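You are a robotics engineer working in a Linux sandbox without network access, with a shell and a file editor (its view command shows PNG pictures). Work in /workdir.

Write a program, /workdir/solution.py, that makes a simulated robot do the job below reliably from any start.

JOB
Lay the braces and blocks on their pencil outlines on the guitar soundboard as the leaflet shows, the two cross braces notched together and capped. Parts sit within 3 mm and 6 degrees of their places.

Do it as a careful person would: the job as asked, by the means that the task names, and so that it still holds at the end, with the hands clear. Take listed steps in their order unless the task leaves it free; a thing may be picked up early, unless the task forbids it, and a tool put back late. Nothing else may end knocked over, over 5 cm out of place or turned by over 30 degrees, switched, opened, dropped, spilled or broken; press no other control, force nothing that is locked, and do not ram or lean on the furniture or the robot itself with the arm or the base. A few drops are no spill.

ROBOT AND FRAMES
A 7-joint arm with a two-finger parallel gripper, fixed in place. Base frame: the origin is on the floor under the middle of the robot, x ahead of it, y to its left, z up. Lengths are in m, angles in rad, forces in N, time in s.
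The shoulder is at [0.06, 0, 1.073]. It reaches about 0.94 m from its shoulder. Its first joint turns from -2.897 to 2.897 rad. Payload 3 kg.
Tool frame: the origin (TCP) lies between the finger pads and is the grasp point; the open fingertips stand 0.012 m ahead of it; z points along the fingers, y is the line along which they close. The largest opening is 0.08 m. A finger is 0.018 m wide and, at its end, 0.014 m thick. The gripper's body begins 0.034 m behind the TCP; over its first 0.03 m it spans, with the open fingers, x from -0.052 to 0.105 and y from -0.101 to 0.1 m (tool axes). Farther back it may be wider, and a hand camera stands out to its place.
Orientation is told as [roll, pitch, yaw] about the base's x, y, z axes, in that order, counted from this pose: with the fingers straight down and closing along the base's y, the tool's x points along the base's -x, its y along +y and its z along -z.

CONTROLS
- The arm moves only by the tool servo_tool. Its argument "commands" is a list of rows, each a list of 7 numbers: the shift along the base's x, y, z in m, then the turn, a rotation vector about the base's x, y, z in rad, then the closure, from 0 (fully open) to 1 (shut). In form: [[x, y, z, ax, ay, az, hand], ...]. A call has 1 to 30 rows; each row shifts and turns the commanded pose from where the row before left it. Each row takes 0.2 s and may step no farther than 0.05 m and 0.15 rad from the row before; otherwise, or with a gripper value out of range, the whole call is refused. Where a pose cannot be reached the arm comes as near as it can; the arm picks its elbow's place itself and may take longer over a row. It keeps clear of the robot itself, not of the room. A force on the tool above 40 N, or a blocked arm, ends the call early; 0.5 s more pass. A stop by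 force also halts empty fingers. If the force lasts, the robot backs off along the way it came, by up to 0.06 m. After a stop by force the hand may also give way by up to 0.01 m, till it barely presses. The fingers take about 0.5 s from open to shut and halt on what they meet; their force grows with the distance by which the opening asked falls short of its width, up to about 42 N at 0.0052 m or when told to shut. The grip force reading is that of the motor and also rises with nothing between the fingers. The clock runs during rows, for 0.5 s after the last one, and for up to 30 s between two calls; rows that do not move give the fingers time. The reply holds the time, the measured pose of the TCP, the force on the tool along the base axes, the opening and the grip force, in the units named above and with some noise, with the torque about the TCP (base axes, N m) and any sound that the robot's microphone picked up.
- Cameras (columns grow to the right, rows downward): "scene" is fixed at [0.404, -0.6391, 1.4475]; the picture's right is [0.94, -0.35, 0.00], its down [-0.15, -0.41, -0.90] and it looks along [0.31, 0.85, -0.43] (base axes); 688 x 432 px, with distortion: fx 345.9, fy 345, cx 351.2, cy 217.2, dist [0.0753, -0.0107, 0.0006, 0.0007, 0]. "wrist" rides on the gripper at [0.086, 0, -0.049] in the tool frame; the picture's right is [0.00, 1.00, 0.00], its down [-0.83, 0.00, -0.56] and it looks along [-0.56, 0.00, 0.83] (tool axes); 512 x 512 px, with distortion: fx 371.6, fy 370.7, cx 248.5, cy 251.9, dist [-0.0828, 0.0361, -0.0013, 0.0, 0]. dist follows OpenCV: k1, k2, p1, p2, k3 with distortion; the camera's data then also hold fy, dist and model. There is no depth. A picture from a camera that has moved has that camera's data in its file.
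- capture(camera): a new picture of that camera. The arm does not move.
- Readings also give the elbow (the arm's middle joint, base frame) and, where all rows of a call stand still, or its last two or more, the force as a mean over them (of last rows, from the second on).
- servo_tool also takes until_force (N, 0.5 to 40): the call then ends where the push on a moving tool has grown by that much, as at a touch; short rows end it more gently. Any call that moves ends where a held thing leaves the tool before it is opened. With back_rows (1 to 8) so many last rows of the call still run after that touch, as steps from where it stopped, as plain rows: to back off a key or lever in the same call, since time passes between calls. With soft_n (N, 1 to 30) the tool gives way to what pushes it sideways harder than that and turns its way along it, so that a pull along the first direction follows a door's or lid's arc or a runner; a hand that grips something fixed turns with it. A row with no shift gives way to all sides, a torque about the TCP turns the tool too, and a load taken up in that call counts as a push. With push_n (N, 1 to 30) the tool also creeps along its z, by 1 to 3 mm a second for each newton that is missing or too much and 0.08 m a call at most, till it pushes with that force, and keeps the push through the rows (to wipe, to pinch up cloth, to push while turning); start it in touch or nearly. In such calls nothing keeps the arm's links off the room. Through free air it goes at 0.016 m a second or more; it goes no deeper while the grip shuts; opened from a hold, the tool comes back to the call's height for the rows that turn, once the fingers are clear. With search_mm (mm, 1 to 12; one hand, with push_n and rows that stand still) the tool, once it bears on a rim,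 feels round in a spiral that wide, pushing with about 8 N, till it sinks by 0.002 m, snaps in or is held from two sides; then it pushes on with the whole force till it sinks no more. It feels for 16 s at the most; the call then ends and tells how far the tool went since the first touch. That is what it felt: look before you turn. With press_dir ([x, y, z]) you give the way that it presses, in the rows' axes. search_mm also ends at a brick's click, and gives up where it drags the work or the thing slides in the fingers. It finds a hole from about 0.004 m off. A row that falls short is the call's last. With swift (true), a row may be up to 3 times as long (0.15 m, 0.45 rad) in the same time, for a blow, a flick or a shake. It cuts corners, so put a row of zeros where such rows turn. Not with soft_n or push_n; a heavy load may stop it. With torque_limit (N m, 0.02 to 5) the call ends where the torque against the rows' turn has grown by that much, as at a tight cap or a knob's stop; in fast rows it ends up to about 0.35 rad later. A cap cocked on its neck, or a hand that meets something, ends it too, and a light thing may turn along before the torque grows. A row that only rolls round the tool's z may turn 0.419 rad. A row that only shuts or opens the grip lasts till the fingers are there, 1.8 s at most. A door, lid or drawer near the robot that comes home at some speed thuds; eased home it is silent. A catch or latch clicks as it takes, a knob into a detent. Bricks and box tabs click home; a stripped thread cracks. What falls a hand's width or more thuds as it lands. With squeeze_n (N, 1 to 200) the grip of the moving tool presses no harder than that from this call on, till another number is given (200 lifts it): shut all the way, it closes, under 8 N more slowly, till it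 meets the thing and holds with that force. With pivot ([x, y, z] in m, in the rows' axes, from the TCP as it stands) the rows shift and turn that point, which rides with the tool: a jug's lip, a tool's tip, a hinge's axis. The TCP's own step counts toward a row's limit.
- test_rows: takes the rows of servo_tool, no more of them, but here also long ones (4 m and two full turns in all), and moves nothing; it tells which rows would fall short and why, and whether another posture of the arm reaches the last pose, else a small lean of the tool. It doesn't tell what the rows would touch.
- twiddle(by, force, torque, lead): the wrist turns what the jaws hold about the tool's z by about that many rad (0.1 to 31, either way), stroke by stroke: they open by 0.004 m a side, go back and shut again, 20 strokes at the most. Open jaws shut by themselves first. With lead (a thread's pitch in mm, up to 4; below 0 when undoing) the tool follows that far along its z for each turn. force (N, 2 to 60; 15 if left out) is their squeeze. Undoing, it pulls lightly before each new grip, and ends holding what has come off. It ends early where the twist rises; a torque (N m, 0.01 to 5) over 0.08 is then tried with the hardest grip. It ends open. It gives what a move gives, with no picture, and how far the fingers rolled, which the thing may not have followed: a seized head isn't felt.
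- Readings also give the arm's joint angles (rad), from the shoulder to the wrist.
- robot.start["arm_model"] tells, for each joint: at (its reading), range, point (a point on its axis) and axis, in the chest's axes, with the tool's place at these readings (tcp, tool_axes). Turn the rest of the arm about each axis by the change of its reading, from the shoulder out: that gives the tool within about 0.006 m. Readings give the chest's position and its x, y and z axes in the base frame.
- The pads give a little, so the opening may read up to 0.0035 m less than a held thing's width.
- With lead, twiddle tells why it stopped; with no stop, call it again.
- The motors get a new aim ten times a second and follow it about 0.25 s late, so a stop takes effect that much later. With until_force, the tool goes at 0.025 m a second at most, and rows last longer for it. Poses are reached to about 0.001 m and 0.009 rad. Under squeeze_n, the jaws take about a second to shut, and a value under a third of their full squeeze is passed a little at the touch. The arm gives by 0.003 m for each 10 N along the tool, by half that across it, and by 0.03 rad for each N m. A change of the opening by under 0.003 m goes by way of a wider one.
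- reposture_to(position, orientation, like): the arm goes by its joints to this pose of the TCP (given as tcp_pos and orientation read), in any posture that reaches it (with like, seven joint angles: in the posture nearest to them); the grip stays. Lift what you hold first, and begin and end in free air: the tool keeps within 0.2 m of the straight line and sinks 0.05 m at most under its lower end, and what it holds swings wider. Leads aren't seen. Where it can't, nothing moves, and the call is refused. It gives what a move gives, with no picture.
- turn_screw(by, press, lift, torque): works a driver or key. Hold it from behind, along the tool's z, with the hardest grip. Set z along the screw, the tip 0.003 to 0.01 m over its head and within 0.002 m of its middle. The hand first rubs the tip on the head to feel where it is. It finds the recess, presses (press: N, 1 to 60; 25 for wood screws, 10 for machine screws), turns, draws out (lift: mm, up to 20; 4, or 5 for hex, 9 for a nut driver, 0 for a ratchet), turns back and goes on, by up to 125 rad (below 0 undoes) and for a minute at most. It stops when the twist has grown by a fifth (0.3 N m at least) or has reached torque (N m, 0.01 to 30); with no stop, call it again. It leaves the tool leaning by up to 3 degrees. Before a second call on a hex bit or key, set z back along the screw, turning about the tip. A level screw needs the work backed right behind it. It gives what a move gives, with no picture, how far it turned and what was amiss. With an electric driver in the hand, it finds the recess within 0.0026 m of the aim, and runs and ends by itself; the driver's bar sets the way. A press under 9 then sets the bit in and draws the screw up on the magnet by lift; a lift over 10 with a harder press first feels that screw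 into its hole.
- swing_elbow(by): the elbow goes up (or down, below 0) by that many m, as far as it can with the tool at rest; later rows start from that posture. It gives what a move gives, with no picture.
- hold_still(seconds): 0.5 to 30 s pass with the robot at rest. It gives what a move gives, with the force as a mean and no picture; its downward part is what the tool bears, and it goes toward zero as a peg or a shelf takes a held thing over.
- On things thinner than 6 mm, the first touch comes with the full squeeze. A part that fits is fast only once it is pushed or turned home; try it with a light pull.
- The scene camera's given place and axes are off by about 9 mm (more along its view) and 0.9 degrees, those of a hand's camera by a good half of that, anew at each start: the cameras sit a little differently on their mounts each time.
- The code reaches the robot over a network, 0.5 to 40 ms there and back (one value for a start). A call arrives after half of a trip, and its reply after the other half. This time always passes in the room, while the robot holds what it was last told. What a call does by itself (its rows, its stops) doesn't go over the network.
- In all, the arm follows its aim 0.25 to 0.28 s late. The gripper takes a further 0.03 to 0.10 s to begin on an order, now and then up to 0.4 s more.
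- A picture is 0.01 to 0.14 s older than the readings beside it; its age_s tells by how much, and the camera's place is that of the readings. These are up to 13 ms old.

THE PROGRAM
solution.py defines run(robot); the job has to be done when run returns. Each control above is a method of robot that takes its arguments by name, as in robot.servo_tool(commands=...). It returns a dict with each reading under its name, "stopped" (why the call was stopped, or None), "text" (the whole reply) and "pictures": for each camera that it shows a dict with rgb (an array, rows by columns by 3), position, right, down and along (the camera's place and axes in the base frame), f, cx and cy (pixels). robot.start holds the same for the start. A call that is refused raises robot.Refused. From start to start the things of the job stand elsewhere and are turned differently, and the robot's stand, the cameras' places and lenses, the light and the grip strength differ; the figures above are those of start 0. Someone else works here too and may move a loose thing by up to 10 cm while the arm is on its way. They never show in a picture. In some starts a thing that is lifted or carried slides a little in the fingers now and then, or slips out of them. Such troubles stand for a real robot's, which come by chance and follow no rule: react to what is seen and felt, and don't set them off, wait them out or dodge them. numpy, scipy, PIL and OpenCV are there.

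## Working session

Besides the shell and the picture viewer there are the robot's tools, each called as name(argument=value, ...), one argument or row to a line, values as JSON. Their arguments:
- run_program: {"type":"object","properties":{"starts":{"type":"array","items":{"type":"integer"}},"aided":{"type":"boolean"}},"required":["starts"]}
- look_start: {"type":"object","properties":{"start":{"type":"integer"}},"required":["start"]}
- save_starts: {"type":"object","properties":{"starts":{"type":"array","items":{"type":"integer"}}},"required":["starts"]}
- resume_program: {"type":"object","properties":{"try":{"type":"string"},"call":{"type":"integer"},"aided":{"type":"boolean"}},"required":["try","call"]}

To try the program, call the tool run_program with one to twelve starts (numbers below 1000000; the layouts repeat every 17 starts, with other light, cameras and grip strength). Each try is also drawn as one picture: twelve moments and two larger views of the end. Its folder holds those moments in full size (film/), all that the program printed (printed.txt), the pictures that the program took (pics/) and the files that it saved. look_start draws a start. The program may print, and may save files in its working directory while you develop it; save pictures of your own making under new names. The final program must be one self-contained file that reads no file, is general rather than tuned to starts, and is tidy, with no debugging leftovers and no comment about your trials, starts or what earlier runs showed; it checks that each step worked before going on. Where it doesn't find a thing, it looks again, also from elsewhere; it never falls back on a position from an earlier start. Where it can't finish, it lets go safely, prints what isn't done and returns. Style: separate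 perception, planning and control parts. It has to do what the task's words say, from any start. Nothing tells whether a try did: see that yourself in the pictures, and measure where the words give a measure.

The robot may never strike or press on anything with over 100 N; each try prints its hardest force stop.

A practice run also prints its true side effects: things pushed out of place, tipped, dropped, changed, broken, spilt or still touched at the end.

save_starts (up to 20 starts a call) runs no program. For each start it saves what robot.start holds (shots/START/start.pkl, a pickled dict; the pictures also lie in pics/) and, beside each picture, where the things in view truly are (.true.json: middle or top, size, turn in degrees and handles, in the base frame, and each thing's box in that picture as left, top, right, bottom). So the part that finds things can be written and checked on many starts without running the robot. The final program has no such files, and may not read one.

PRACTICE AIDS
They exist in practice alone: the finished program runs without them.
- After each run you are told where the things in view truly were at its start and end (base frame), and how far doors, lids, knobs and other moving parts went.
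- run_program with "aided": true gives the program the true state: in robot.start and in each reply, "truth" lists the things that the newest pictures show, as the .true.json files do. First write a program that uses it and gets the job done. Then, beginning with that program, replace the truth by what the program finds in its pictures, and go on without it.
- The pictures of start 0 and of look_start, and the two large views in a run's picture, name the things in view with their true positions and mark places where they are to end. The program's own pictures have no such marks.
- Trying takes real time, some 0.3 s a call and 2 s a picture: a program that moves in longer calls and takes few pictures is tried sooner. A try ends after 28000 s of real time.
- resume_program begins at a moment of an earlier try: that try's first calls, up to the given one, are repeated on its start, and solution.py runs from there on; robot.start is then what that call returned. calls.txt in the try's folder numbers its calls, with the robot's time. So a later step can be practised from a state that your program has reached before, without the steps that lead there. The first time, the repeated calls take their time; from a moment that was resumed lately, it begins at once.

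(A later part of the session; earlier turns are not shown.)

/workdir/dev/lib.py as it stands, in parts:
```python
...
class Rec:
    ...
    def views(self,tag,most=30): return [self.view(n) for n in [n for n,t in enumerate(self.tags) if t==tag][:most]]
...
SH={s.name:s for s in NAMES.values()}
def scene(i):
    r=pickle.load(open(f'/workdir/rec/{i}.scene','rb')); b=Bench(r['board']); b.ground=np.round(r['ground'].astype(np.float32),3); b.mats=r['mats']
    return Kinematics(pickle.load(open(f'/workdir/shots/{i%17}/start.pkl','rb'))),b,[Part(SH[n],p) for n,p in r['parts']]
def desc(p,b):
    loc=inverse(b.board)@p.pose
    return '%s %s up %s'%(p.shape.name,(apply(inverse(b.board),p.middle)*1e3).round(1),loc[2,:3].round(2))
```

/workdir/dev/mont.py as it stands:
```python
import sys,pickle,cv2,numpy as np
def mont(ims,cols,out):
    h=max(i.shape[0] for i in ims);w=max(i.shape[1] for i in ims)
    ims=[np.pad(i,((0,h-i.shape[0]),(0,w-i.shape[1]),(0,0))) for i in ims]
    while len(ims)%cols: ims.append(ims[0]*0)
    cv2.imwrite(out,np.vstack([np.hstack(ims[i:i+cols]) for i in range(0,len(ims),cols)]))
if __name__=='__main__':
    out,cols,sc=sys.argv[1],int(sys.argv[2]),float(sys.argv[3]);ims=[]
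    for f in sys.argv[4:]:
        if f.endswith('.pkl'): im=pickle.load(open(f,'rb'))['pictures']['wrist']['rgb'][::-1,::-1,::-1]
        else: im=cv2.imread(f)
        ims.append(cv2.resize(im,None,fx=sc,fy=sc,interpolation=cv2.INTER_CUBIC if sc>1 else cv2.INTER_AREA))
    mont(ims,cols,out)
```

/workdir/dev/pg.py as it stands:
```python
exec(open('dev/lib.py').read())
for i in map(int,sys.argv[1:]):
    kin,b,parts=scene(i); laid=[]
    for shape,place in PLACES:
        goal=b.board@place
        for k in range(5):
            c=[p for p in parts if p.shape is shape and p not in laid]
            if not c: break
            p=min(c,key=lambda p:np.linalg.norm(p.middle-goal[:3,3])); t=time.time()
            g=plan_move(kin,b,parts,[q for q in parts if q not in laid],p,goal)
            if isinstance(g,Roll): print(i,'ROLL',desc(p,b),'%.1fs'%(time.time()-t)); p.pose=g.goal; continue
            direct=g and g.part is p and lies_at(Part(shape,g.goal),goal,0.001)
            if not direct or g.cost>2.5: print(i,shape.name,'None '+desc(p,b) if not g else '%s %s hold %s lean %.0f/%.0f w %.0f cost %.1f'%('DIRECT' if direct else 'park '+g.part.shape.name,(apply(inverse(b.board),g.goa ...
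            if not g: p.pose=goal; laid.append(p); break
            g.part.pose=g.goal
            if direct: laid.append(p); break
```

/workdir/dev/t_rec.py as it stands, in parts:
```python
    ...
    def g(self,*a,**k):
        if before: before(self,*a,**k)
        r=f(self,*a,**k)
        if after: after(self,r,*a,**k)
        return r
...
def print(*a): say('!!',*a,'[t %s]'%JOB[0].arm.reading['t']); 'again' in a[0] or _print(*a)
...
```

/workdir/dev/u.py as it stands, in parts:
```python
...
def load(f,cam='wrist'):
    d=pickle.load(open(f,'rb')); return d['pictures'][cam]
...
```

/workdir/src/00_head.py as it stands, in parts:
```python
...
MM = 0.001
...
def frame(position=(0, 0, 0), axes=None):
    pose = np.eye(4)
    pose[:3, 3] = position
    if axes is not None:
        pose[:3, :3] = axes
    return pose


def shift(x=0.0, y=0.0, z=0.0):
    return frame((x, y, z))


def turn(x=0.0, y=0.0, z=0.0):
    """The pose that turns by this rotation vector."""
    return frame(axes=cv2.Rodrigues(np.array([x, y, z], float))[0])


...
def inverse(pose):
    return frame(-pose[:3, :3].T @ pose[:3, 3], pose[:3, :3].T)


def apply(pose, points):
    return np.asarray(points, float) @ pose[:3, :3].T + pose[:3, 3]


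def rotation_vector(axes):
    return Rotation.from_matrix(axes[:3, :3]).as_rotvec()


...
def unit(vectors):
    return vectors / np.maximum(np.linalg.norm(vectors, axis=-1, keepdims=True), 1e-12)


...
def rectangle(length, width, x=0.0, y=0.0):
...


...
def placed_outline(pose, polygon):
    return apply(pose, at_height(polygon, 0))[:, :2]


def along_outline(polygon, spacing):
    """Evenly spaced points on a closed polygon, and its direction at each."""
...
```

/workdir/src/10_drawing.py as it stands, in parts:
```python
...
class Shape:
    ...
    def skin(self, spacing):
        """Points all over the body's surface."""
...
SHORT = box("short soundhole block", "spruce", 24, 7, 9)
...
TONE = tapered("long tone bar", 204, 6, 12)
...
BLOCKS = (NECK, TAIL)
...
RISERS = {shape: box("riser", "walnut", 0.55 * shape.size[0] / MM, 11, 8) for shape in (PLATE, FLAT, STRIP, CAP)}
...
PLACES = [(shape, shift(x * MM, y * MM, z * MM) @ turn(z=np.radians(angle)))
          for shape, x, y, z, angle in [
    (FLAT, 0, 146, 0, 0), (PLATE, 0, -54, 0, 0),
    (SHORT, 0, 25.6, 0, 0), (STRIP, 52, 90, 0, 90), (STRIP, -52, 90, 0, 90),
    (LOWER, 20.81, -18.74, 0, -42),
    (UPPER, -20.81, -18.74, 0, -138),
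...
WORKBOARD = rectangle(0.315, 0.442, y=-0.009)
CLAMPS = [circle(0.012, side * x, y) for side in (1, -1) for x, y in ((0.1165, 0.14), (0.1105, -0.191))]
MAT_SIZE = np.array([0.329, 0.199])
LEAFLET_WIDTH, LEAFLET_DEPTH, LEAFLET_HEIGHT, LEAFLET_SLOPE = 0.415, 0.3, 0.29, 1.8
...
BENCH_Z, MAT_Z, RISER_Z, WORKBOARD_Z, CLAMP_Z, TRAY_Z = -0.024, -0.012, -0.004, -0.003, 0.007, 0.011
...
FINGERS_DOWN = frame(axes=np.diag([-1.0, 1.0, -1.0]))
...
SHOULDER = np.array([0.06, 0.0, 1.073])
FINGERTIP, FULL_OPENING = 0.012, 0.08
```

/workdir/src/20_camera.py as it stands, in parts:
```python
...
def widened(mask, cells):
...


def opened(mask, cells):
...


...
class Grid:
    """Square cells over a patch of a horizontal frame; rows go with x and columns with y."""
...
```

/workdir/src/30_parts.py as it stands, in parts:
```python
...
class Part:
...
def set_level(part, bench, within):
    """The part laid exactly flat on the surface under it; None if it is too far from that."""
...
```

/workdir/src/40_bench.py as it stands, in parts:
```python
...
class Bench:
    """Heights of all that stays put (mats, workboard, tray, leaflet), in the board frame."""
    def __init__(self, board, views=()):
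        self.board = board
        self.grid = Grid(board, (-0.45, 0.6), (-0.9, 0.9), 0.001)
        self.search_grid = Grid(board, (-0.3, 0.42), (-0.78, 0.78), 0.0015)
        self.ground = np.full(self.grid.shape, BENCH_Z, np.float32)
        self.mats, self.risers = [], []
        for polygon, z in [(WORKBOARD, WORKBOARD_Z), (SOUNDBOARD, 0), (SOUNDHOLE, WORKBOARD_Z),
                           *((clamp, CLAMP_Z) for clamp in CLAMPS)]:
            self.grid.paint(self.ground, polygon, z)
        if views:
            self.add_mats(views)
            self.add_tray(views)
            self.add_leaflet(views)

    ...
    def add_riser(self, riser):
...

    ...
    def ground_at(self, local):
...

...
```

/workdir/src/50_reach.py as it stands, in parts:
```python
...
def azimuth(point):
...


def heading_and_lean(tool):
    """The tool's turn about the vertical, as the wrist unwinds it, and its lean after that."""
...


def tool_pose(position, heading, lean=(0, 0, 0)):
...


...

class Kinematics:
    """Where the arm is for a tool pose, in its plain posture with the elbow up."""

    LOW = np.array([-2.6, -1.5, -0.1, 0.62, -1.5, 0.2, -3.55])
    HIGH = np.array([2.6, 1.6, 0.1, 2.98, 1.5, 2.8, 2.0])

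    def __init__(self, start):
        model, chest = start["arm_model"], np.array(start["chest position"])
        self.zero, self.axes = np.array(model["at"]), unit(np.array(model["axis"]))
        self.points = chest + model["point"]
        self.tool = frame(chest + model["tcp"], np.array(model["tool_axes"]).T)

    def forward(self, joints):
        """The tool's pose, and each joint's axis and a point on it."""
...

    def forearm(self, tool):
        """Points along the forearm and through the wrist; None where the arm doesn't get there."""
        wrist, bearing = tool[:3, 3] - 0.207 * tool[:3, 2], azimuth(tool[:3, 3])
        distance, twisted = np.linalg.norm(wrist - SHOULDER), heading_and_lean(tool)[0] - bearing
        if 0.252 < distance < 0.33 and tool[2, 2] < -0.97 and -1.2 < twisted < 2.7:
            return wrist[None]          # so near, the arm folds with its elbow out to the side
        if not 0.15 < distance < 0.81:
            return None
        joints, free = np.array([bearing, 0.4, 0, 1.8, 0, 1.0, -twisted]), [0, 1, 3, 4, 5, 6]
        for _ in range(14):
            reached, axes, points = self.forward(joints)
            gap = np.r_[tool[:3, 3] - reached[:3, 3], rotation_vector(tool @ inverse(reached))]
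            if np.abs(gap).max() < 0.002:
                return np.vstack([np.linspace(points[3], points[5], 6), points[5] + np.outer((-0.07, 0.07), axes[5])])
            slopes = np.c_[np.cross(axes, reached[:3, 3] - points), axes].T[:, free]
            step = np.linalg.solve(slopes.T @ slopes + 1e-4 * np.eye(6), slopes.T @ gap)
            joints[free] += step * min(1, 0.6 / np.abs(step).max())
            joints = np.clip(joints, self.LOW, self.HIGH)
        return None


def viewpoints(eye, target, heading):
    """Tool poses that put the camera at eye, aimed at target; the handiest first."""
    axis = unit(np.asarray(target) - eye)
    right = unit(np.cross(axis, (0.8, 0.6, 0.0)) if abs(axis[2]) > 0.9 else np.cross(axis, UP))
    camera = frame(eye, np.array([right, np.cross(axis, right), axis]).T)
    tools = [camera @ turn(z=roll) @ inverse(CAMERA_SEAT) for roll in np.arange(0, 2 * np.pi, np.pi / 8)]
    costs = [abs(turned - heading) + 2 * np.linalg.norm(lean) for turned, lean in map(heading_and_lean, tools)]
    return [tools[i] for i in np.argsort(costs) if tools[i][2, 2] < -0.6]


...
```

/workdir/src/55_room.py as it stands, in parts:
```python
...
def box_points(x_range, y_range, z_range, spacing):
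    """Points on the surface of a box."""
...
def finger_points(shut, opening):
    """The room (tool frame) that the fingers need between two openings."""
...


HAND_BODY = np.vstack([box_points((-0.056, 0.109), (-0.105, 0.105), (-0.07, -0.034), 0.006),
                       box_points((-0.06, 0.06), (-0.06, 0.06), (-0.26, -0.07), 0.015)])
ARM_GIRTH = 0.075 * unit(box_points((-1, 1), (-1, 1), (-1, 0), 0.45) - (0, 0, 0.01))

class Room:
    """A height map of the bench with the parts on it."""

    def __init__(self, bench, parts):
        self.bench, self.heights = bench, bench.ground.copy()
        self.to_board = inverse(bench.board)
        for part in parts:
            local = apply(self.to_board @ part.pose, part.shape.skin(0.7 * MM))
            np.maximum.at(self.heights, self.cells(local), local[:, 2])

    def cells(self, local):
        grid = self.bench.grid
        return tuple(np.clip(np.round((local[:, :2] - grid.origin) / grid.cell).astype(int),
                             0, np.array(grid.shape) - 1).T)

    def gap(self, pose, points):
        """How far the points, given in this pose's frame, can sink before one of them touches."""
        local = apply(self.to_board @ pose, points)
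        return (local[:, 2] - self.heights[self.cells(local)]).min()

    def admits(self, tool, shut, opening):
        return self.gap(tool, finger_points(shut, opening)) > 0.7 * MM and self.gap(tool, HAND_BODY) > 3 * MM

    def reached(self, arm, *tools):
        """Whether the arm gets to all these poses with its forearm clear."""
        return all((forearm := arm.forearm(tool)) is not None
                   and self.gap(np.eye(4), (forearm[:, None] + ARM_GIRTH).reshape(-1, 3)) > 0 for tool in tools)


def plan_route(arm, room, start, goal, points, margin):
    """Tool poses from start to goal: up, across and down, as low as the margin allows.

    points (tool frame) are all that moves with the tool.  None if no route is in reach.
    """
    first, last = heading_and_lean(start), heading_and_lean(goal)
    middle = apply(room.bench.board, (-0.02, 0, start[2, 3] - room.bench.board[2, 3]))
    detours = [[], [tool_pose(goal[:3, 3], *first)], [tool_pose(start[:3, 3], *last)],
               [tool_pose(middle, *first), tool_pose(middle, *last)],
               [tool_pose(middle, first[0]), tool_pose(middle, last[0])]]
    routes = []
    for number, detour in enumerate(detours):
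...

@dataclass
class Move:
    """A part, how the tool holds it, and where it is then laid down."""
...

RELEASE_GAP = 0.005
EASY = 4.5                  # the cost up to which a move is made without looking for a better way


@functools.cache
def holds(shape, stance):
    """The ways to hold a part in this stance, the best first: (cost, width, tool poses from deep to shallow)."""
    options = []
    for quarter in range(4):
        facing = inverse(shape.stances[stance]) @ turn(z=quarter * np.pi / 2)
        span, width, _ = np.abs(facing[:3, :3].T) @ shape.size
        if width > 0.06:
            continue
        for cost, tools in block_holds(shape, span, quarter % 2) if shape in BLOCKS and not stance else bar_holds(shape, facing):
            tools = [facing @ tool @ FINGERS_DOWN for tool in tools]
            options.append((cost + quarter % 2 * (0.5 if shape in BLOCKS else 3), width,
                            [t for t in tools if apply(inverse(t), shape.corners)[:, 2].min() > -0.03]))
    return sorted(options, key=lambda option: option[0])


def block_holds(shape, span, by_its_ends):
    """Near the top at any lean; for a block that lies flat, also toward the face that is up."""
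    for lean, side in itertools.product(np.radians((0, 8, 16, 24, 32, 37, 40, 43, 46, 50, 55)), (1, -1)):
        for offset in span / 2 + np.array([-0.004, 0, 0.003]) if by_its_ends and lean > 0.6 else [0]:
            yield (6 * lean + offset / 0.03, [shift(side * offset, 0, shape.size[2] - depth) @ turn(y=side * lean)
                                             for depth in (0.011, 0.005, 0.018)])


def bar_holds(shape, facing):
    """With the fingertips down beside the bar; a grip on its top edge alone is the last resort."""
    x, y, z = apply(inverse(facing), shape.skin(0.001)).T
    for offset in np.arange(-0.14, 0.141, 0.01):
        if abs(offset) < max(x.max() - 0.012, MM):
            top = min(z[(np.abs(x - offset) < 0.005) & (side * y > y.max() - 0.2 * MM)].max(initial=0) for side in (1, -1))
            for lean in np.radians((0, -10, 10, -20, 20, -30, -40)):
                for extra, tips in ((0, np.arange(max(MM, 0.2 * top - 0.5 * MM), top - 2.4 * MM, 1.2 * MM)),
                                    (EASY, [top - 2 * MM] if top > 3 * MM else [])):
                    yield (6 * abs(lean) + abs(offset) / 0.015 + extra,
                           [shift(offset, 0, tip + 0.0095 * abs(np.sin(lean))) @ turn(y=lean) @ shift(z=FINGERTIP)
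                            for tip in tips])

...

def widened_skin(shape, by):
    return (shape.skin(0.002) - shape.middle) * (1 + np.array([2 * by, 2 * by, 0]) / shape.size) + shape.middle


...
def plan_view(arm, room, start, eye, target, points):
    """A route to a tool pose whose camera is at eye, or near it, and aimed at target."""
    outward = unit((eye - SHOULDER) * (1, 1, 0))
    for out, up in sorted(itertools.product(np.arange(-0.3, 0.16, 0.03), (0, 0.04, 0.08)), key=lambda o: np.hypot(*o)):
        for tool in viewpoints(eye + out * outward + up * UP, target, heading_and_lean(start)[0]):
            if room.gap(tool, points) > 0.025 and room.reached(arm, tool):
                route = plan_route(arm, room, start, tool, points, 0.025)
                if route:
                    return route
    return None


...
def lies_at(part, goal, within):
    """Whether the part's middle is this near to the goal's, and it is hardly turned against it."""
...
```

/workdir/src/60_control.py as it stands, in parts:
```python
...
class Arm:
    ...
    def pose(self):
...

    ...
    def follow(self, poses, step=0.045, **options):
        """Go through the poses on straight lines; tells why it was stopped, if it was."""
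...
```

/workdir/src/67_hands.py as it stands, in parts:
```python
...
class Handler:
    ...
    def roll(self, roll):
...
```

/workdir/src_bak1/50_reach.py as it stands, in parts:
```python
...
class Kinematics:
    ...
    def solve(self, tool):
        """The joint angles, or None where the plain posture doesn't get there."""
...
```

```bash
cd /workdir && python3 - <<'E'
import re
def sub(f,a,b,n=1):
    s=open(f).read(); assert s.count(a)>=1,(f,a); open(f,'w').write(s.replace(a,b) if n==0 else s.replace(a,b,n))
def between(f,a,z,new):
    s=open(f).read(); i=s.index(a); j=s.index(z,i) if z else len(s); open(f,'w').write(s[:i]+new+s[j:])

f='src/50_reach.py'
sub(f,'''class Kinematics:
    """Where the arm is for a tool pose, in its plain posture with the elbow up."""

    LOW = np.array([-2.6, -1.5, -0.1, 0.62, -1.5, 0.2, -3.55])
    HIGH = np.array([2.6, 1.6, 0.1, 2.98, 1.5, 2.8, 2.0])
''','''def stood_off(tool):
    """The tool pose, shifted away from the robot as far as the folded arm needs to move at ease."""
    outward, along = unit((tool[:3, 3] - SHOULDER) * (1, 1, 0)), tool[:3, 2]
    wrist = tool[:3, 3] - 0.207 * along - 0.088 * unit(outward - along * (outward @ along)) - SHOULDER
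    missing = np.sqrt(max(0.235 ** 2 - wrist[2] ** 2, 0)) - wrist @ outward
    return shift(*max(missing, 0) * outward) @ tool


class Kinematics:
    """Where the arm is for a tool pose, in its plain posture with the elbow up."""

    LOW = np.array([-2.6, -1.5, -0.1, 0.62, -1.5, 0.0, -3.55])
    HIGH = np.array([2.6, 1.6, 0.1, 3.02, 1.5, 2.8, 2.0])
''')
sub(f,'''        self.tool = frame(chest + model["tcp"], np.array(model["tool_axes"]).T)
''','''        self.tool = frame(chest + model["tcp"], np.array(model["tool_axes"]).T)
        self.missed = []            # tool poses that the real arm didn't get to
''')
between(f,'    def forearm(self, tool):','def viewpoints','''    def posture(self, tool):
        """The joint angles for this tool pose; None where the arm doesn't get there."""
        if (not 0.15 < np.linalg.norm(tool[:3, 3] - 0.207 * tool[:3, 2] - SHOULDER) < 0.81
                or any(np.abs((tool - pose) * (0.1, 0.1, 0.1, 1)).max() < 0.015 for pose in self.missed)):
            return None
        bearing, free = azimuth(tool[:3, 3]), [0, 1, 3, 4, 5, 6]
        joints = np.array([bearing, 0.4, 0, 1.8, 0, 1.0, bearing - heading_and_lean(tool)[0]])
        for _ in range(14):
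            reached, axes, points = self.forward(joints)
            gap = np.r_[tool[:3, 3] - reached[:3, 3], rotation_vector(tool @ inverse(reached))]
            if np.abs(gap).max() < 0.002:
                return joints
            slopes = np.c_[np.cross(axes, reached[:3, 3] - points), axes].T[:, free]
            step = np.linalg.solve(slopes.T @ slopes + 1e-4 * np.eye(6), slopes.T @ gap)
            joints[free] += step * min(1, 0.6 / np.abs(step).max())
            joints = np.clip(joints, self.LOW, self.HIGH)
        return None

    def forearm(self, joints):
        """Points along the forearm and through the wrist."""
        _, axes, points = self.forward(joints)
        return np.vstack([np.linspace(points[3], points[5], 6), points[5] + np.outer((-0.07, 0.07), axes[5])])


''')

f='src/55_room.py'
between(f,'class Room:','@dataclass\nclass Move','''class Room:
    """A height map of the bench with the parts on it."""

    def __init__(self, bench, parts):
        self.bench, self.heights = bench, bench.ground.copy()
        self.to_board = inverse(bench.board)
        for part in parts:
            local = apply(self.to_board @ part.pose, part.shape.skin(0.7 * MM))
            np.maximum.at(self.heights, self.cells(local), local[:, 2])

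    @functools.cached_property
    def berth(self):
        """The heights down to which the fingers keep a good distance from the parts."""
        return widened(np.where(self.heights > self.bench.ground, self.heights + 2 * MM, np.float32(-1)), 3)

    def cells(self, local):
        grid = self.bench.grid
        return tuple(np.clip(np.round((local[:, :2] - grid.origin) / grid.cell).astype(int),
                             0, np.array(grid.shape) - 1).T)

    def gap(self, pose, points, heights=None):
        """How far the points, given in this pose's frame, can sink before one of them touches."""
        local = apply(self.to_board @ pose, points)
        return (local[:, 2] - (self.heights if heights is None else heights)[self.cells(local)]).min()

    def admits(self, tool, shut, opening):
        return self.gap(tool, finger_points(shut, opening)) > 0.7 * MM and self.gap(tool, HAND_BODY) > 3 * MM

    def crowds(self, tool, shut, opening):
        return self.gap(tool, finger_points(shut, opening), self.berth) < 0

    def reached(self, arm, *tools):
        """Whether the arm gets to all these poses with its forearm clear."""
        return all((joints := arm.posture(tool)) is not None
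                   and self.gap(np.eye(4), (arm.forearm(joints)[:, None] + ARM_GIRTH).reshape(-1, 3)) > 0
                   for tool in tools)

    def worked_at(self, arm, tool):
        """Whether the arm gets to this pose from above."""
        return self.reached(arm, tool, shift(z=LIFT) @ tool, overlooking(tool))


LIFT = 0.025                # how far the tool goes straight up from a grasp


def overlooking(tool):
    return stood_off(shift(z=0.06) @ tool)


def plan_route(arm, room, start, goal, points):
    """Tool poses from start to goal: up, across and down, as low as is safe.

    points (tool frame) are all that moves with the tool.  None if no route is in reach.
    """
    margin, first, last = 0.025, heading_and_lean(start), heading_and_lean(goal)
    middle = apply(room.bench.board, (-0.02, 0, start[2, 3] - room.bench.board[2, 3]))
    detours = [[], [tool_pose(goal[:3, 3], *first)], [tool_pose(start[:3, 3], *last)],
               [tool_pose(middle, *first), tool_pose(middle, *last)],
               [tool_pose(middle, first[0]), tool_pose(middle, last[0])]]
    routes = []
    for number, detour in enumerate(detours):
        stops = [start, *detour, goal]
        swept = [start] + [p for a, b in zip(stops, stops[1:]) for p in between(a, b, 0.012, 0.06)]
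        height = max([p[2, 3] + margin - gap for p in swept if (gap := room.gap(p, points)) < margin], default=0)
        route = [stood_off(shift(z=max(0, height - p[2, 3])) @ p) for p in stops]
        routes.append((max(height, min(start[2, 3], goal[2, 3])) + 0.01 * number, route))
    for _, route in sorted(routes, key=lambda option: option[0]):
        if room.reached(arm, *(p for a, b in zip(route, route[1:]) for p in between(a, b, 0.08, 0.35))):
            return route + [goal]
    return None


''')
between(f,'RELEASE_GAP = 0.005','def widened_skin','''RELEASE_GAP = 0.005
WIDEST_GRIP = 0.06
EASY = 4.5                  # the cost up to which a move is made without looking for a better way
SLIDE_REACH = 0.006         # a part that is this near to its goal is slid there


@functools.cache
def holds(shape, stance, turning):
    """The ways to hold a part that is to be set down in this stance, the best first.

    Each is a cost, the width between the fingers and (cost, tool pose) for several depths.
    """
    options = []
    for quarter in range(4):
        facing = inverse(shape.stances[stance]) @ turn(z=quarter * np.pi / 2)
        span, width, _ = np.abs(facing[:3, :3].T) @ shape.size
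        if width > WIDEST_GRIP:
            continue
        if shape in BLOCKS and not stance:
            found = block_holds(shape, span, quarter % 2)
        else:
            found = (turning_holds if turning else bar_holds)(shape, facing)
        for cost, tools in found:
            tools = [(extra, facing @ tool @ FINGERS_DOWN) for extra, tool in tools]
            options.append((cost + quarter % 2 * (0.5 if shape in BLOCKS else 3), width,
                            [t for t in tools if apply(inverse(t[1]), shape.corners)[:, 2].min() > -0.03]))
    return sorted(options, key=lambda option: option[0])


def block_holds(shape, span, by_its_ends):
    """Near the top at any lean; for a block that lies flat, also toward the face that is up."""
    for lean, side in itertools.product(np.radians((0, 8, 16, 24, 32, 37, 40, 43, 46, 50, 55)), (1, -1)):
        for offset in span / 2 + np.array([-0.004, 0, 0.003]) if by_its_ends and lean > 0.6 else [0]:
            yield 6 * lean + offset / 0.03, [(extra, shift(side * offset, 0, shape.size[2] - depth) @ turn(y=side * lean))
                                             for extra, depth in ((0, 0.011), (0.1, 0.005), (0.2, 0.018))]


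def bar_holds(shape, facing):
    """With the fingertips down beside the bar; a grip on its top edge or its very end is the last resort."""
    x, y, z = apply(inverse(facing), shape.skin(0.001)).T
    end = x.max()
    inner = [offset for offset in np.arange(-0.14, 0.141, 0.01) if abs(offset) < max(end - 0.012, MM)]
    for offset in inner + [side * (end + out) for side in (1, -1) for out in (-0.006, -0.002, 0.002) if end + out > MM]:
        top = min(z[(np.abs(x - offset) < 0.005) & (side * y > y.max() - 0.2 * MM)].max(initial=0) for side in (1, -1))
        deepest = max(MM, 0.2 * top - 0.5 * MM)
        for lean in np.radians((0, -10, 10, -20, 20, -30, -40)):
            for extra, tips in ((0, np.arange(deepest, top - 2.4 * MM, 1.2 * MM)),
                                (EASY, [top - 2 * MM] if top > 2.99 * MM else [])):
                yield (6 * abs(lean) + abs(offset) / 0.015 + extra + EASY * (offset not in inner),
                       [(2.5 * (tip - deepest) / top, shift(offset, 0, tip + 0.0095 * abs(np.sin(lean)))
                         @ turn(y=lean) @ shift(z=FINGERTIP)) for tip in tips])


def turning_holds(shape, facing):
    """With a corner of the pads on a short part's ends, so that the hand can turn it over."""
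    corners = apply(inverse(facing), shape.corners)
    middle = corners[corners[:, 1] > corners[:, 1].max() - 0.1 * MM].mean(axis=0) * (1, 0, 1)
    for lean, side in itertools.product(np.radians((46, 50, 55, 60, 66)), (1, -1)):
        yield lean, [(100 * along - 300 * depth + 1,
                      shift(*middle) @ turn(y=side * lean) @ shift(side * along, 0, FINGERTIP - depth))
                     for along, depth in itertools.product((0.005, 0.0065, 0.008), (0.0007, 0.0015, 0.0025))]


class Grasps:
    """The ways to take a part where it lies and set it down in a stance; the room must not hold the part."""

    def __init__(self, arm, room, part, stance=0):
        self.arm, self.room, self.part = arm, room, part
        self.holds = holds(part.shape, stance, stance != part.stance)
        self.twins = [twin for twin in part.shape.twins
                      if (part.pose @ twin @ inverse(part.shape.stances[stance]))[2, 2] > -0.45]
        self.picks = functools.cache(self.picks)

    def picks(self, number):
        """(cost, twin, hold, opening) of those holds of one kind that fit the part where it lies."""
        room, picks = self.room, []
        cost, width, depths = self.holds[number]
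        for twin, (extra, hold) in itertools.product(self.twins, depths):
            pick = self.part.pose @ twin @ hold
            if pick[2, 2] < -0.5 and abs(pick[2, 1]) < 0.45:
                spare = next((s for s in (0.012, 0.007) if room.admits(pick, width, width + s)), None)
                if spare and room.worked_at(self.arm, pick):
                    picks.append((cost + extra + (spare < 0.01) + room.crowds(pick, width, width + spare) + wrist_strain(pick)
                                  + 3 * (1 + pick[2, 2]) + 2 * abs(pick[2, 1]), twin, hold, width + spare))
        return sorted(picks, key=lambda pick: pick[0])

    def move_to(self, goal, limit=np.inf):
        """The best move that also fits the part at this goal, or None."""
        room, best = self.room, None
        for number, (least, width, _) in enumerate(self.holds):
            if least >= limit:
                break
            for cost, twin, hold, opening in self.picks(number):
                place = goal @ hold
                cost += wrist_strain(place)
                if cost < limit and room.admits(place, width, width + RELEASE_GAP):
                    cost += room.crowds(place, width, width + RELEASE_GAP)
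                    if cost < limit and room.worked_at(self.arm, place):
                        best, limit = Move(self.part, twin @ hold, goal @ inverse(twin), width, opening, cost), cost
        return best


def wrist_strain(tool):
    return 0.1 * abs(heading_and_lean(tool)[0] - azimuth(tool[:3, 3]) - 0.6)


def plan_grasp(arm, room, part, goal, limit=np.inf):
    return Grasps(arm, room, part).move_to(goal, limit)


def roomy_spots(room, size, parts, spots):
    """Those of the (rank, level frame on the board) where a part of this size has room, the best first."""
    bench, scored = room.bench, []
    taken = np.vstack([apply(inverse(bench.board) @ p.pose, p.shape.skin(0.02))[:, :2] for p in parts]
                      + [along_outline(WORKBOARD, 0.02)[0]])
    length, width = size[:2] + (0.012, 0.024)
    around = box_points((-length / 2, length / 2), (-width / 2, width / 2), (0, 0.001), 0.004)
    for rank, spot in spots:
        corners = placed_outline(spot, rectangle(min(length, 0.12 + 0.3 * length), width))
        if room.gap(bench.board @ spot, around) > -0.5 * MM and apply(spot, around)[:, 0].min() > BENCH_FRONT:
            scored.append((rank - np.linalg.norm(corners[:, None] - taken, axis=2).min(), bench.board @ spot))
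    chosen = []
    for _, spot in sorted(scored, key=lambda option: option[0]):
        if len(chosen) < 64 and not any(np.abs((spot - other) * (0.1, 0.1, 0.1, 1)).max() < 0.05 for other in chosen):
            chosen.append(spot)
    return chosen


def flat_spots(bench, size):
    """Level frames at many headings on bare felt, else on the soundboard."""
    foot = rectangle(min(size[0], 0.1 + 0.3 * size[0]) + 0.02, size[1] + 0.02)
    surfaces = [(mat @ shift(z=MAT_Z), 0) for mat in bench.mats] + [(shift(y=-0.11), 1)]
    for (surface, rank), x, y, eighth in itertools.product(surfaces, np.arange(-0.12, 0.121, 0.03),
                                                          np.arange(-0.075, 0.076, 0.015), range(8)):
        spot = surface @ shift(x, y) @ turn(z=eighth * np.pi / 4)
        if np.allclose(bench.ground_at(placed_outline(spot, foot)), spot[2, 3]):
            yield rank, spot


def edge_spots(bench, size):
    """Level frames in which a bar lies across the edge of a mat, with a little under half of it sticking out."""
    for mat, quarter, half_turn in itertools.product(bench.mats, range(4), (0, np.pi)):
        out, along = np.roll(MAT_SIZE, quarter) / 2
        for y in np.arange(0.03 - along, along - 0.029, 0.02):
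            yield 0, mat @ turn(z=quarter * np.pi / 2) @ shift(out - 0.016, y, MAT_Z) @ turn(z=half_turn)


def settlings(size, turned):
    """(cost, pose) of the ways to let a part go; one that is turned over may be left to drop the last bit."""
    if not turned:
        return [(0, np.eye(4))]
    options = []
    for share, drop in itertools.product((0, 0.45, -0.45, 0.7, -0.7), (0, 0.002, 0.004, 0.006)):
        edge, angle = shift(y=-np.sign(share) * size[1] / 2), share * np.arctan2(size[1], size[2])
        if drop == 0 or size[2] < 0.02:
            options.append((2 * abs(share) + 300 * drop, shift(z=drop) @ edge @ turn(x=angle) @ inverse(edge)))
    return sorted(options, key=lambda option: option[0])


def plan_parking(arm, bench, parts, part, stance, suits=lambda pose: True, spots=flat_spots):
    """A move that sets the part down on a free spot in this stance, where that suits what is to follow."""
    others, rest = [other for other in parts if other is not part], part.shape.stances[stance]
    grasps, best = Grasps(arm, Room(bench, others), part, stance), None
    size = np.abs(rest[:3, :3]) @ part.shape.size
    for rank, spot in enumerate(roomy_spots(grasps.room, size, others, spots(bench, size))):
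        if best and (rank % 16 == 0 or best.cost < 1):
            break
        for handicap, settling in settlings(size, stance != part.stance):
            move = grasps.move_to(spot @ settling @ rest, best.cost - handicap - 0.3 if best else np.inf)
            if move and suits(spot @ rest):
                best = replace(move, cost=move.cost + handicap)
    return best


@dataclass
class Roll:
    """A bar that has fallen over, the stroke of one finger that rolls it on, and how it then lies."""
    part: Part
    stroke: list
    goal: np.ndarray


ROLL_OPENING = 0.07


def plan_roll(arm, room, part):
    """The pad of the slanted hand scoops up one side of a bar where that sticks out over an edge."""
    rolls = []
    for half_turn in (0, np.pi):
        axes = part.level @ turn(z=half_turn)
        _, width, height = np.ptp(apply(inverse(axes), part.corners), axis=0)
        edge = axes @ shift(0, width / 2, -height / 2)
        goal = edge @ shift(y=0.003) @ turn(x=-np.pi / 2) @ inverse(edge) @ part.pose
        if (part.pose[2, 2] > -0.7 and Part(part.shape, goal).stance != 0
                or room.gap(goal, widened_skin(part.shape, 0.004)) < -1.5 * MM):
            continue
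        x, y, _ = apply(inverse(edge) @ part.pose, part.shape.skin(0.001)).T
        for offset, slant, facing in itertools.product(np.arange(-0.045, 0.046, 0.005), (0.5, 0.42), (0, np.pi)):
            corner, reach = np.array([offset, y[np.abs(x - offset) < 0.008].min(), 0]), apply(turn(x=slant), (0, 0, -0.003))
            tips = [corner + reach - (0, 0.005, 0)] + [apply(turn(x=-angle), corner) + reach + (0, 0.0024 * angle, 0)
                                                       for angle in np.linspace(0, 1.3, 7)]
            stroke = [edge @ shift(*tip) @ turn(x=slant) @ shift(0, ROLL_OPENING / 2, FINGERTIP) @ turn(z=facing) @ FINGERS_DOWN
                      for tip in tips]
            if all(room.admits(shift(x=0, z=-0.5 * MM) @ tool @ shift(x=slack), ROLL_OPENING - 0.002, ROLL_OPENING)
                   for tool in stroke for slack in (-0.002, 0.002)) and room.worked_at(arm, stroke[0]):
                rolls.append((wrist_strain(stroke[0]) + 30 * abs(offset) - 10 * slant, Roll(part, stroke, goal)))
    return min(rolls, key=lambda option: option[0])[1] if rolls else None


def plan_raising(arm, bench, parts, part):
    """The next step in standing a fallen part up: a roll, a turn in the hand, or a move to where there is room for it."""
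    def raising(pose):
        lying = Part(part.shape, pose)
        if short:
            upside_down = part.shape.stances[part.stance][2, 2] < 0
            return plan_parking(arm, bench, others + [lying], lying, 1 if upside_down else 0)
        return plan_roll(arm, Room(bench, others), lying) if set_level(lying, bench, 1.5 * MM) else None

    others, short = [other for other in parts if other is not part], part.shape.size[0] < WIDEST_GRIP
    if step := raising(part.pose):
        return replace(step, part=part)
    return plan_parking(arm, bench, parts, part, part.stance, raising, flat_spots if short else edge_spots)


def plan_move(arm, bench, parts, loose, part, goal):
    """The next step toward the goal: straight there, by way of a free spot, or to clear the way."""
    def clear_away(other):
        for _ in parts:
            other = next((p for p in parts if p is not other and covers(bench, p, other)), other)
        return plan_parking(arm, bench, parts, other, other.stance)

    others = [other for other in parts if other is not part]
    room, neighbours = Room(bench, others), [other for other in loose if other is not part]
    if not lies_at(part, goal, SLIDE_REACH):
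        for other in neighbours:
            if (covers(bench, other, part)
                    or Room(bench, [other]).gap(goal @ shift(z=MM), widened_skin(part.shape, 0.7 * MM)) < 0):
                return clear_away(other)
    if part.stance:
        return plan_raising(arm, bench, parts, part)
    direct = plan_grasp(arm, room, part, goal)
    if direct and (direct.cost < EASY or lies_at(part, goal, SLIDE_REACH)):
        return direct
    for other in sorted(neighbours, key=lambda p: np.linalg.norm(p.middle - part.middle)):
        if (other.shape in BLOCKS or not direct) and min(np.linalg.norm(other.middle[:2] - p[:2])
                                                         for p in (part.middle, goal[:3, 3])) < 0.2:
            freed = Room(bench, [p for p in others if p is not other])
            if plan_grasp(arm, freed, part, goal, EASY if direct else np.inf) and (move := clear_away(other)):
                return move
    return plan_parking(arm, bench, parts, part, 0,
                        lambda spot: plan_grasp(arm, room, Part(part.shape, spot), goal, EASY)) or direct


def covers(bench, part, other):
    """Whether the part lies over some of the other."""
    if np.linalg.norm(part.middle - other.middle) > (part.shape.size[0] + other.shape.size[0]) / 2 + 0.02:
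        return False
    upper, lower = (Room(bench, [p]).heights for p in (part, other))
    return opened((upper > lower + MM) & (lower > bench.ground), 3).any()


''')
sub(f,'shift(x=0, z=-0.5 * MM)','shift(z=-0.5 * MM)')
sub(f,'''            if room.gap(tool, points) > 0.025 and room.reached(arm, tool):
                route = plan_route(arm, room, start, tool, points, 0.025)''','''            if np.allclose(stood_off(tool), tool) and room.gap(tool, points) > 0.025 and room.reached(arm, tool):
                route = plan_route(arm, room, start, tool, points)''')
sub('src/10_drawing.py','MAT_SIZE =','BENCH_FRONT = -0.204\nMAT_SIZE =')
sub('src/40_bench.py','Grid(board, (-0.3, 0.42), (-0.78, 0.78), 0.0015)','Grid(board, (BENCH_FRONT - 0.03, 0.42), (-0.78, 0.78), 0.0015)')
E
time python3 dev/pg.py 17 1 102 103 21 5 23 24 8
```

```text
17 short soundhole block DIRECT [ 0. 26.  0.] hold [-0.  -0.  13.3] lean 0/0 w 24 cost 3.2 0.9s
17 long tone bar DIRECT [ -17. -148.    0.] hold [24.1 -0.  16.4] lean 15/20 w 6 cost 3.8 3.7s
1 finger brace DIRECT [-98. -47.   0.] hold [-14.1   0.   20.8] lean 20/20 w 6 cost 4.3 1.0s
102 upper cross brace park upper cross brace [-24. 411. -12.] hold [-0.  0. 25.] lean 0/0 w 7 cost 6.5 3.9s
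102 finger brace DIRECT [-98. -46.   0.] hold [12.1  0.  21. ] lean 10/10 w 6 cost 3.4 2.1s
103 long tone bar park neck block [ 62. 411. -12.] hold [ 0.  0. 45.] lean 0/0 w 28 cost 0.2 9.3s
103 finger brace DIRECT [-98. -46.   0.] hold [-14.1   0.   16. ] lean 20/20 w 6 cost 3.1 1.2s
21 short soundhole block DIRECT [ 0. 26.  0.] hold [-0.  -0.  13.3] lean 0/0 w 24 cost 3.1 0.6s
21 finger brace DIRECT [-98. -46.   0.] hold [-14.1   0.   20.8] lean 20/20 w 6 cost 4.3 1.1s
5 long tone bar DIRECT [  11. -115.    0.] hold [-60.    0.   13.9] lean 0/0 w 6 cost 4.2 2.2s
5 finger brace DIRECT [-98. -46.   0.] hold [-14.1   0.   20.8] lean 20/20 w 6 cost 4.3 1.0s
23 tail block park tail block [-109.  441.   44.] hold [-0. 11.  5.] lean 33/46 w 56 cost 6.9 2.6s
24 long tone bar park long tone bar [150. 414.  -9.] hold [ -0. -10.   6.] lean 0/0 w 12 cost 0.2 1.0s
24 ROLL long tone bar [150. 408.  -9.] up [ 0. -1.  0.] 0.5s
real	2m42.600s
user	2m38.395s
sys	0m1.530s
```

```bash
cd /workdir && time python3 dev/pg.py 109 10 28 12 13 14 32 16
```

```text
109 long tone bar park neck block [-125.  408.  -12.] hold [ 0.  0. 45.] lean 0/0 w 28 cost 0.3 7.9s
109 long tone bar park long tone bar [ -58. -338.  -12.] hold [-94.1   0.   15.5] lean 20/20 w 6 cost 8.5 6.8s
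109 long tone bar DIRECT [ -17. -148.    0.] hold [14.1  0.  16.4] lean 20/20 w 6 cost 3.0 1.5s
10 short soundhole block None short soundhole block [270.9 564.7 -14.5] up [ 0.37 -0.08  0.93] 5.3s
28 short soundhole block DIRECT [ 0. 26.  0.] hold [-0.  -0.  13.3] lean 0/0 w 24 cost 3.1 0.6s
28 tail block park tail block [ -60. -424.   17.] hold [-23.   8.  28.] lean 19/48 w 56 cost 8.0 4.2s
12 wide flat brace DIRECT [  0. 146.   0.] hold [-30.   0.  13.] lean 0/0 w 16 cost 4.2 2.3s
13 tail block park tail block [ 11. 478.  17.] hold [17. 11. 28.] lean 44/39 w 56 cost 7.6 5.3s
32 finger brace DIRECT [-98. -47.   0.] hold [ 4.1 -0.  20.8] lean 20/20 w 6 cost 3.7 1.9s
32 neck block park neck block [ 122. -384.    2.] hold [ 0.   3.1 28. ] lean 0/0 w 52 cost 0.4 9.4s
32 neck block park neck block [ 83. 405.  44.] hold [-0. 14. 11.] lean 53/37 w 52 cost 6.2 4.3s
16 long tone bar None long tone bar [ -40.1 -254.8   -7.1] up [ 0.05 -0.   -1.  ] 15.5s
real	3m0.669s
user	2m56.885s
sys	0m1.320s
```

```bash
cd /workdir && cat >> dev/lib.py <<'E'
def state(run,n,kin=None):
    """kinematics, bench, parts of a logged run at the last snapshot with at most n pictures"""
    R=Rec(run); b=Bench(R.board,R.views('survey')); st=[s for s in R.r['states'] if s[0]<=n][-1]
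    for size,pose in st[2]: b.add_riser(Part(min(RISERS.values(),key=lambda s:np.abs(s.size-size).sum()),pose))
    i=int(run.split('start')[-1])%17
    return R,Kinematics(pickle.load(open(f'/workdir/shots/{i}/start.pkl','rb'))),b,[Part(SH[m],p,sure=s) for m,p,s in st[1]]
def show(g,b):
    if g is None: return 'None'
    if isinstance(g,Roll): return 'ROLL '+desc(g.part,b)+' at %s'%(apply(inverse(b.board),g.stroke[0][:3,3])*1e3).round()
    return '%s -> %s hold %s lean %.0f/%.0f w %.0f/%.0f cost %.1f'%(g.part.shape.name,desc(Part(g.part.shape,g.goal),b)[len(g.part.shape.name):],(g.hold[:3,3]*1e3).round(1),*(np.degrees(np.arccos(np.clip(-(q@g.hold)[2,2],-1,1))) for q in (g.part.pose,g.goal)),g.width*1e3,g.opening*1e3,g.cost)
def settle(p,b):
    q=set_level(p,b,0.012)
    if q: p.pose=q.pose
def chain(kin,b,parts,p,goal,loose=None):
    for k in range(6):
        t=time.time(); g=plan_move(kin,b,parts,loose or parts,p,goal); print('   ',show(g,b),'%.1fs'%(time.time()-t),flush=True)
        if g is None: return False
        g.part.pose=g.goal; settle(g.part,b)
        if lies_at(p,goal,0.001): return True
E
cat > /tmp/a.py <<'E'
import sys; sys.path.insert(0,'/workdir/dev')
from lib import *
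for run,n,name,k in (('runs/013_start1',44,'short soundhole block',2),('runs/013_start1',137,'long tone bar',9),('runs/013_start6',48,'short soundhole block',2)):
    R,kin,b,parts=state(run,n); goal=b.board@PLACES[k][1]
    p=min((p for p in parts if p.shape.name==name),key=lambda p:np.linalg.norm(p.middle-goal[:3,3])); print(desc(p,b),p.middle)
    chain(kin,b,parts,p,goal)
k,b,parts=scene(1); print([desc(p,b) for p in parts if p.shape in (SHORT,TONE)])
E
python3 /tmp/a.py
```

```text
short soundhole block [-183.9   12.9  -19.5] up [0. 0. 1.] [ 0.301 -0.049  0.745]
    short soundhole block ->  [ 0.  25.6  4.5] up [0. 0. 1.] hold [ 2.1  0.  14.8] lean 10/10 w 7/14 cost 2.2 2.2s
long tone bar [-175.7 -147.   -18. ] up [-0. -0.  1.] [ 0.309 -0.209  0.746]
    long tone bar ->  [ 62.2 412.5  -6. ] up [0. 0. 1.] hold [-96.   0.  13.] lean 0/0 w 6/18 cost 11.1 5.0s
    long tone bar ->  [  11.  -114.9    6. ] up [0. 0. 1.] hold [-0.   0.  13.9] lean 0/0 w 6/18 cost 0.2 0.7s
short soundhole block [-189.4  117.   -19.5] up [ 0. -0.  1.] [0.296 0.105 0.745]
    short soundhole block ->  [ 0.  25.6  4.5] up [0. 0. 1.] hold [ 2.1  0.  14.8] lean 10/10 w 7/19 cost 1.2 0.9s
['long tone bar [  57.7 -382.6   -6. ] up [-0.  0.  1.]']
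```

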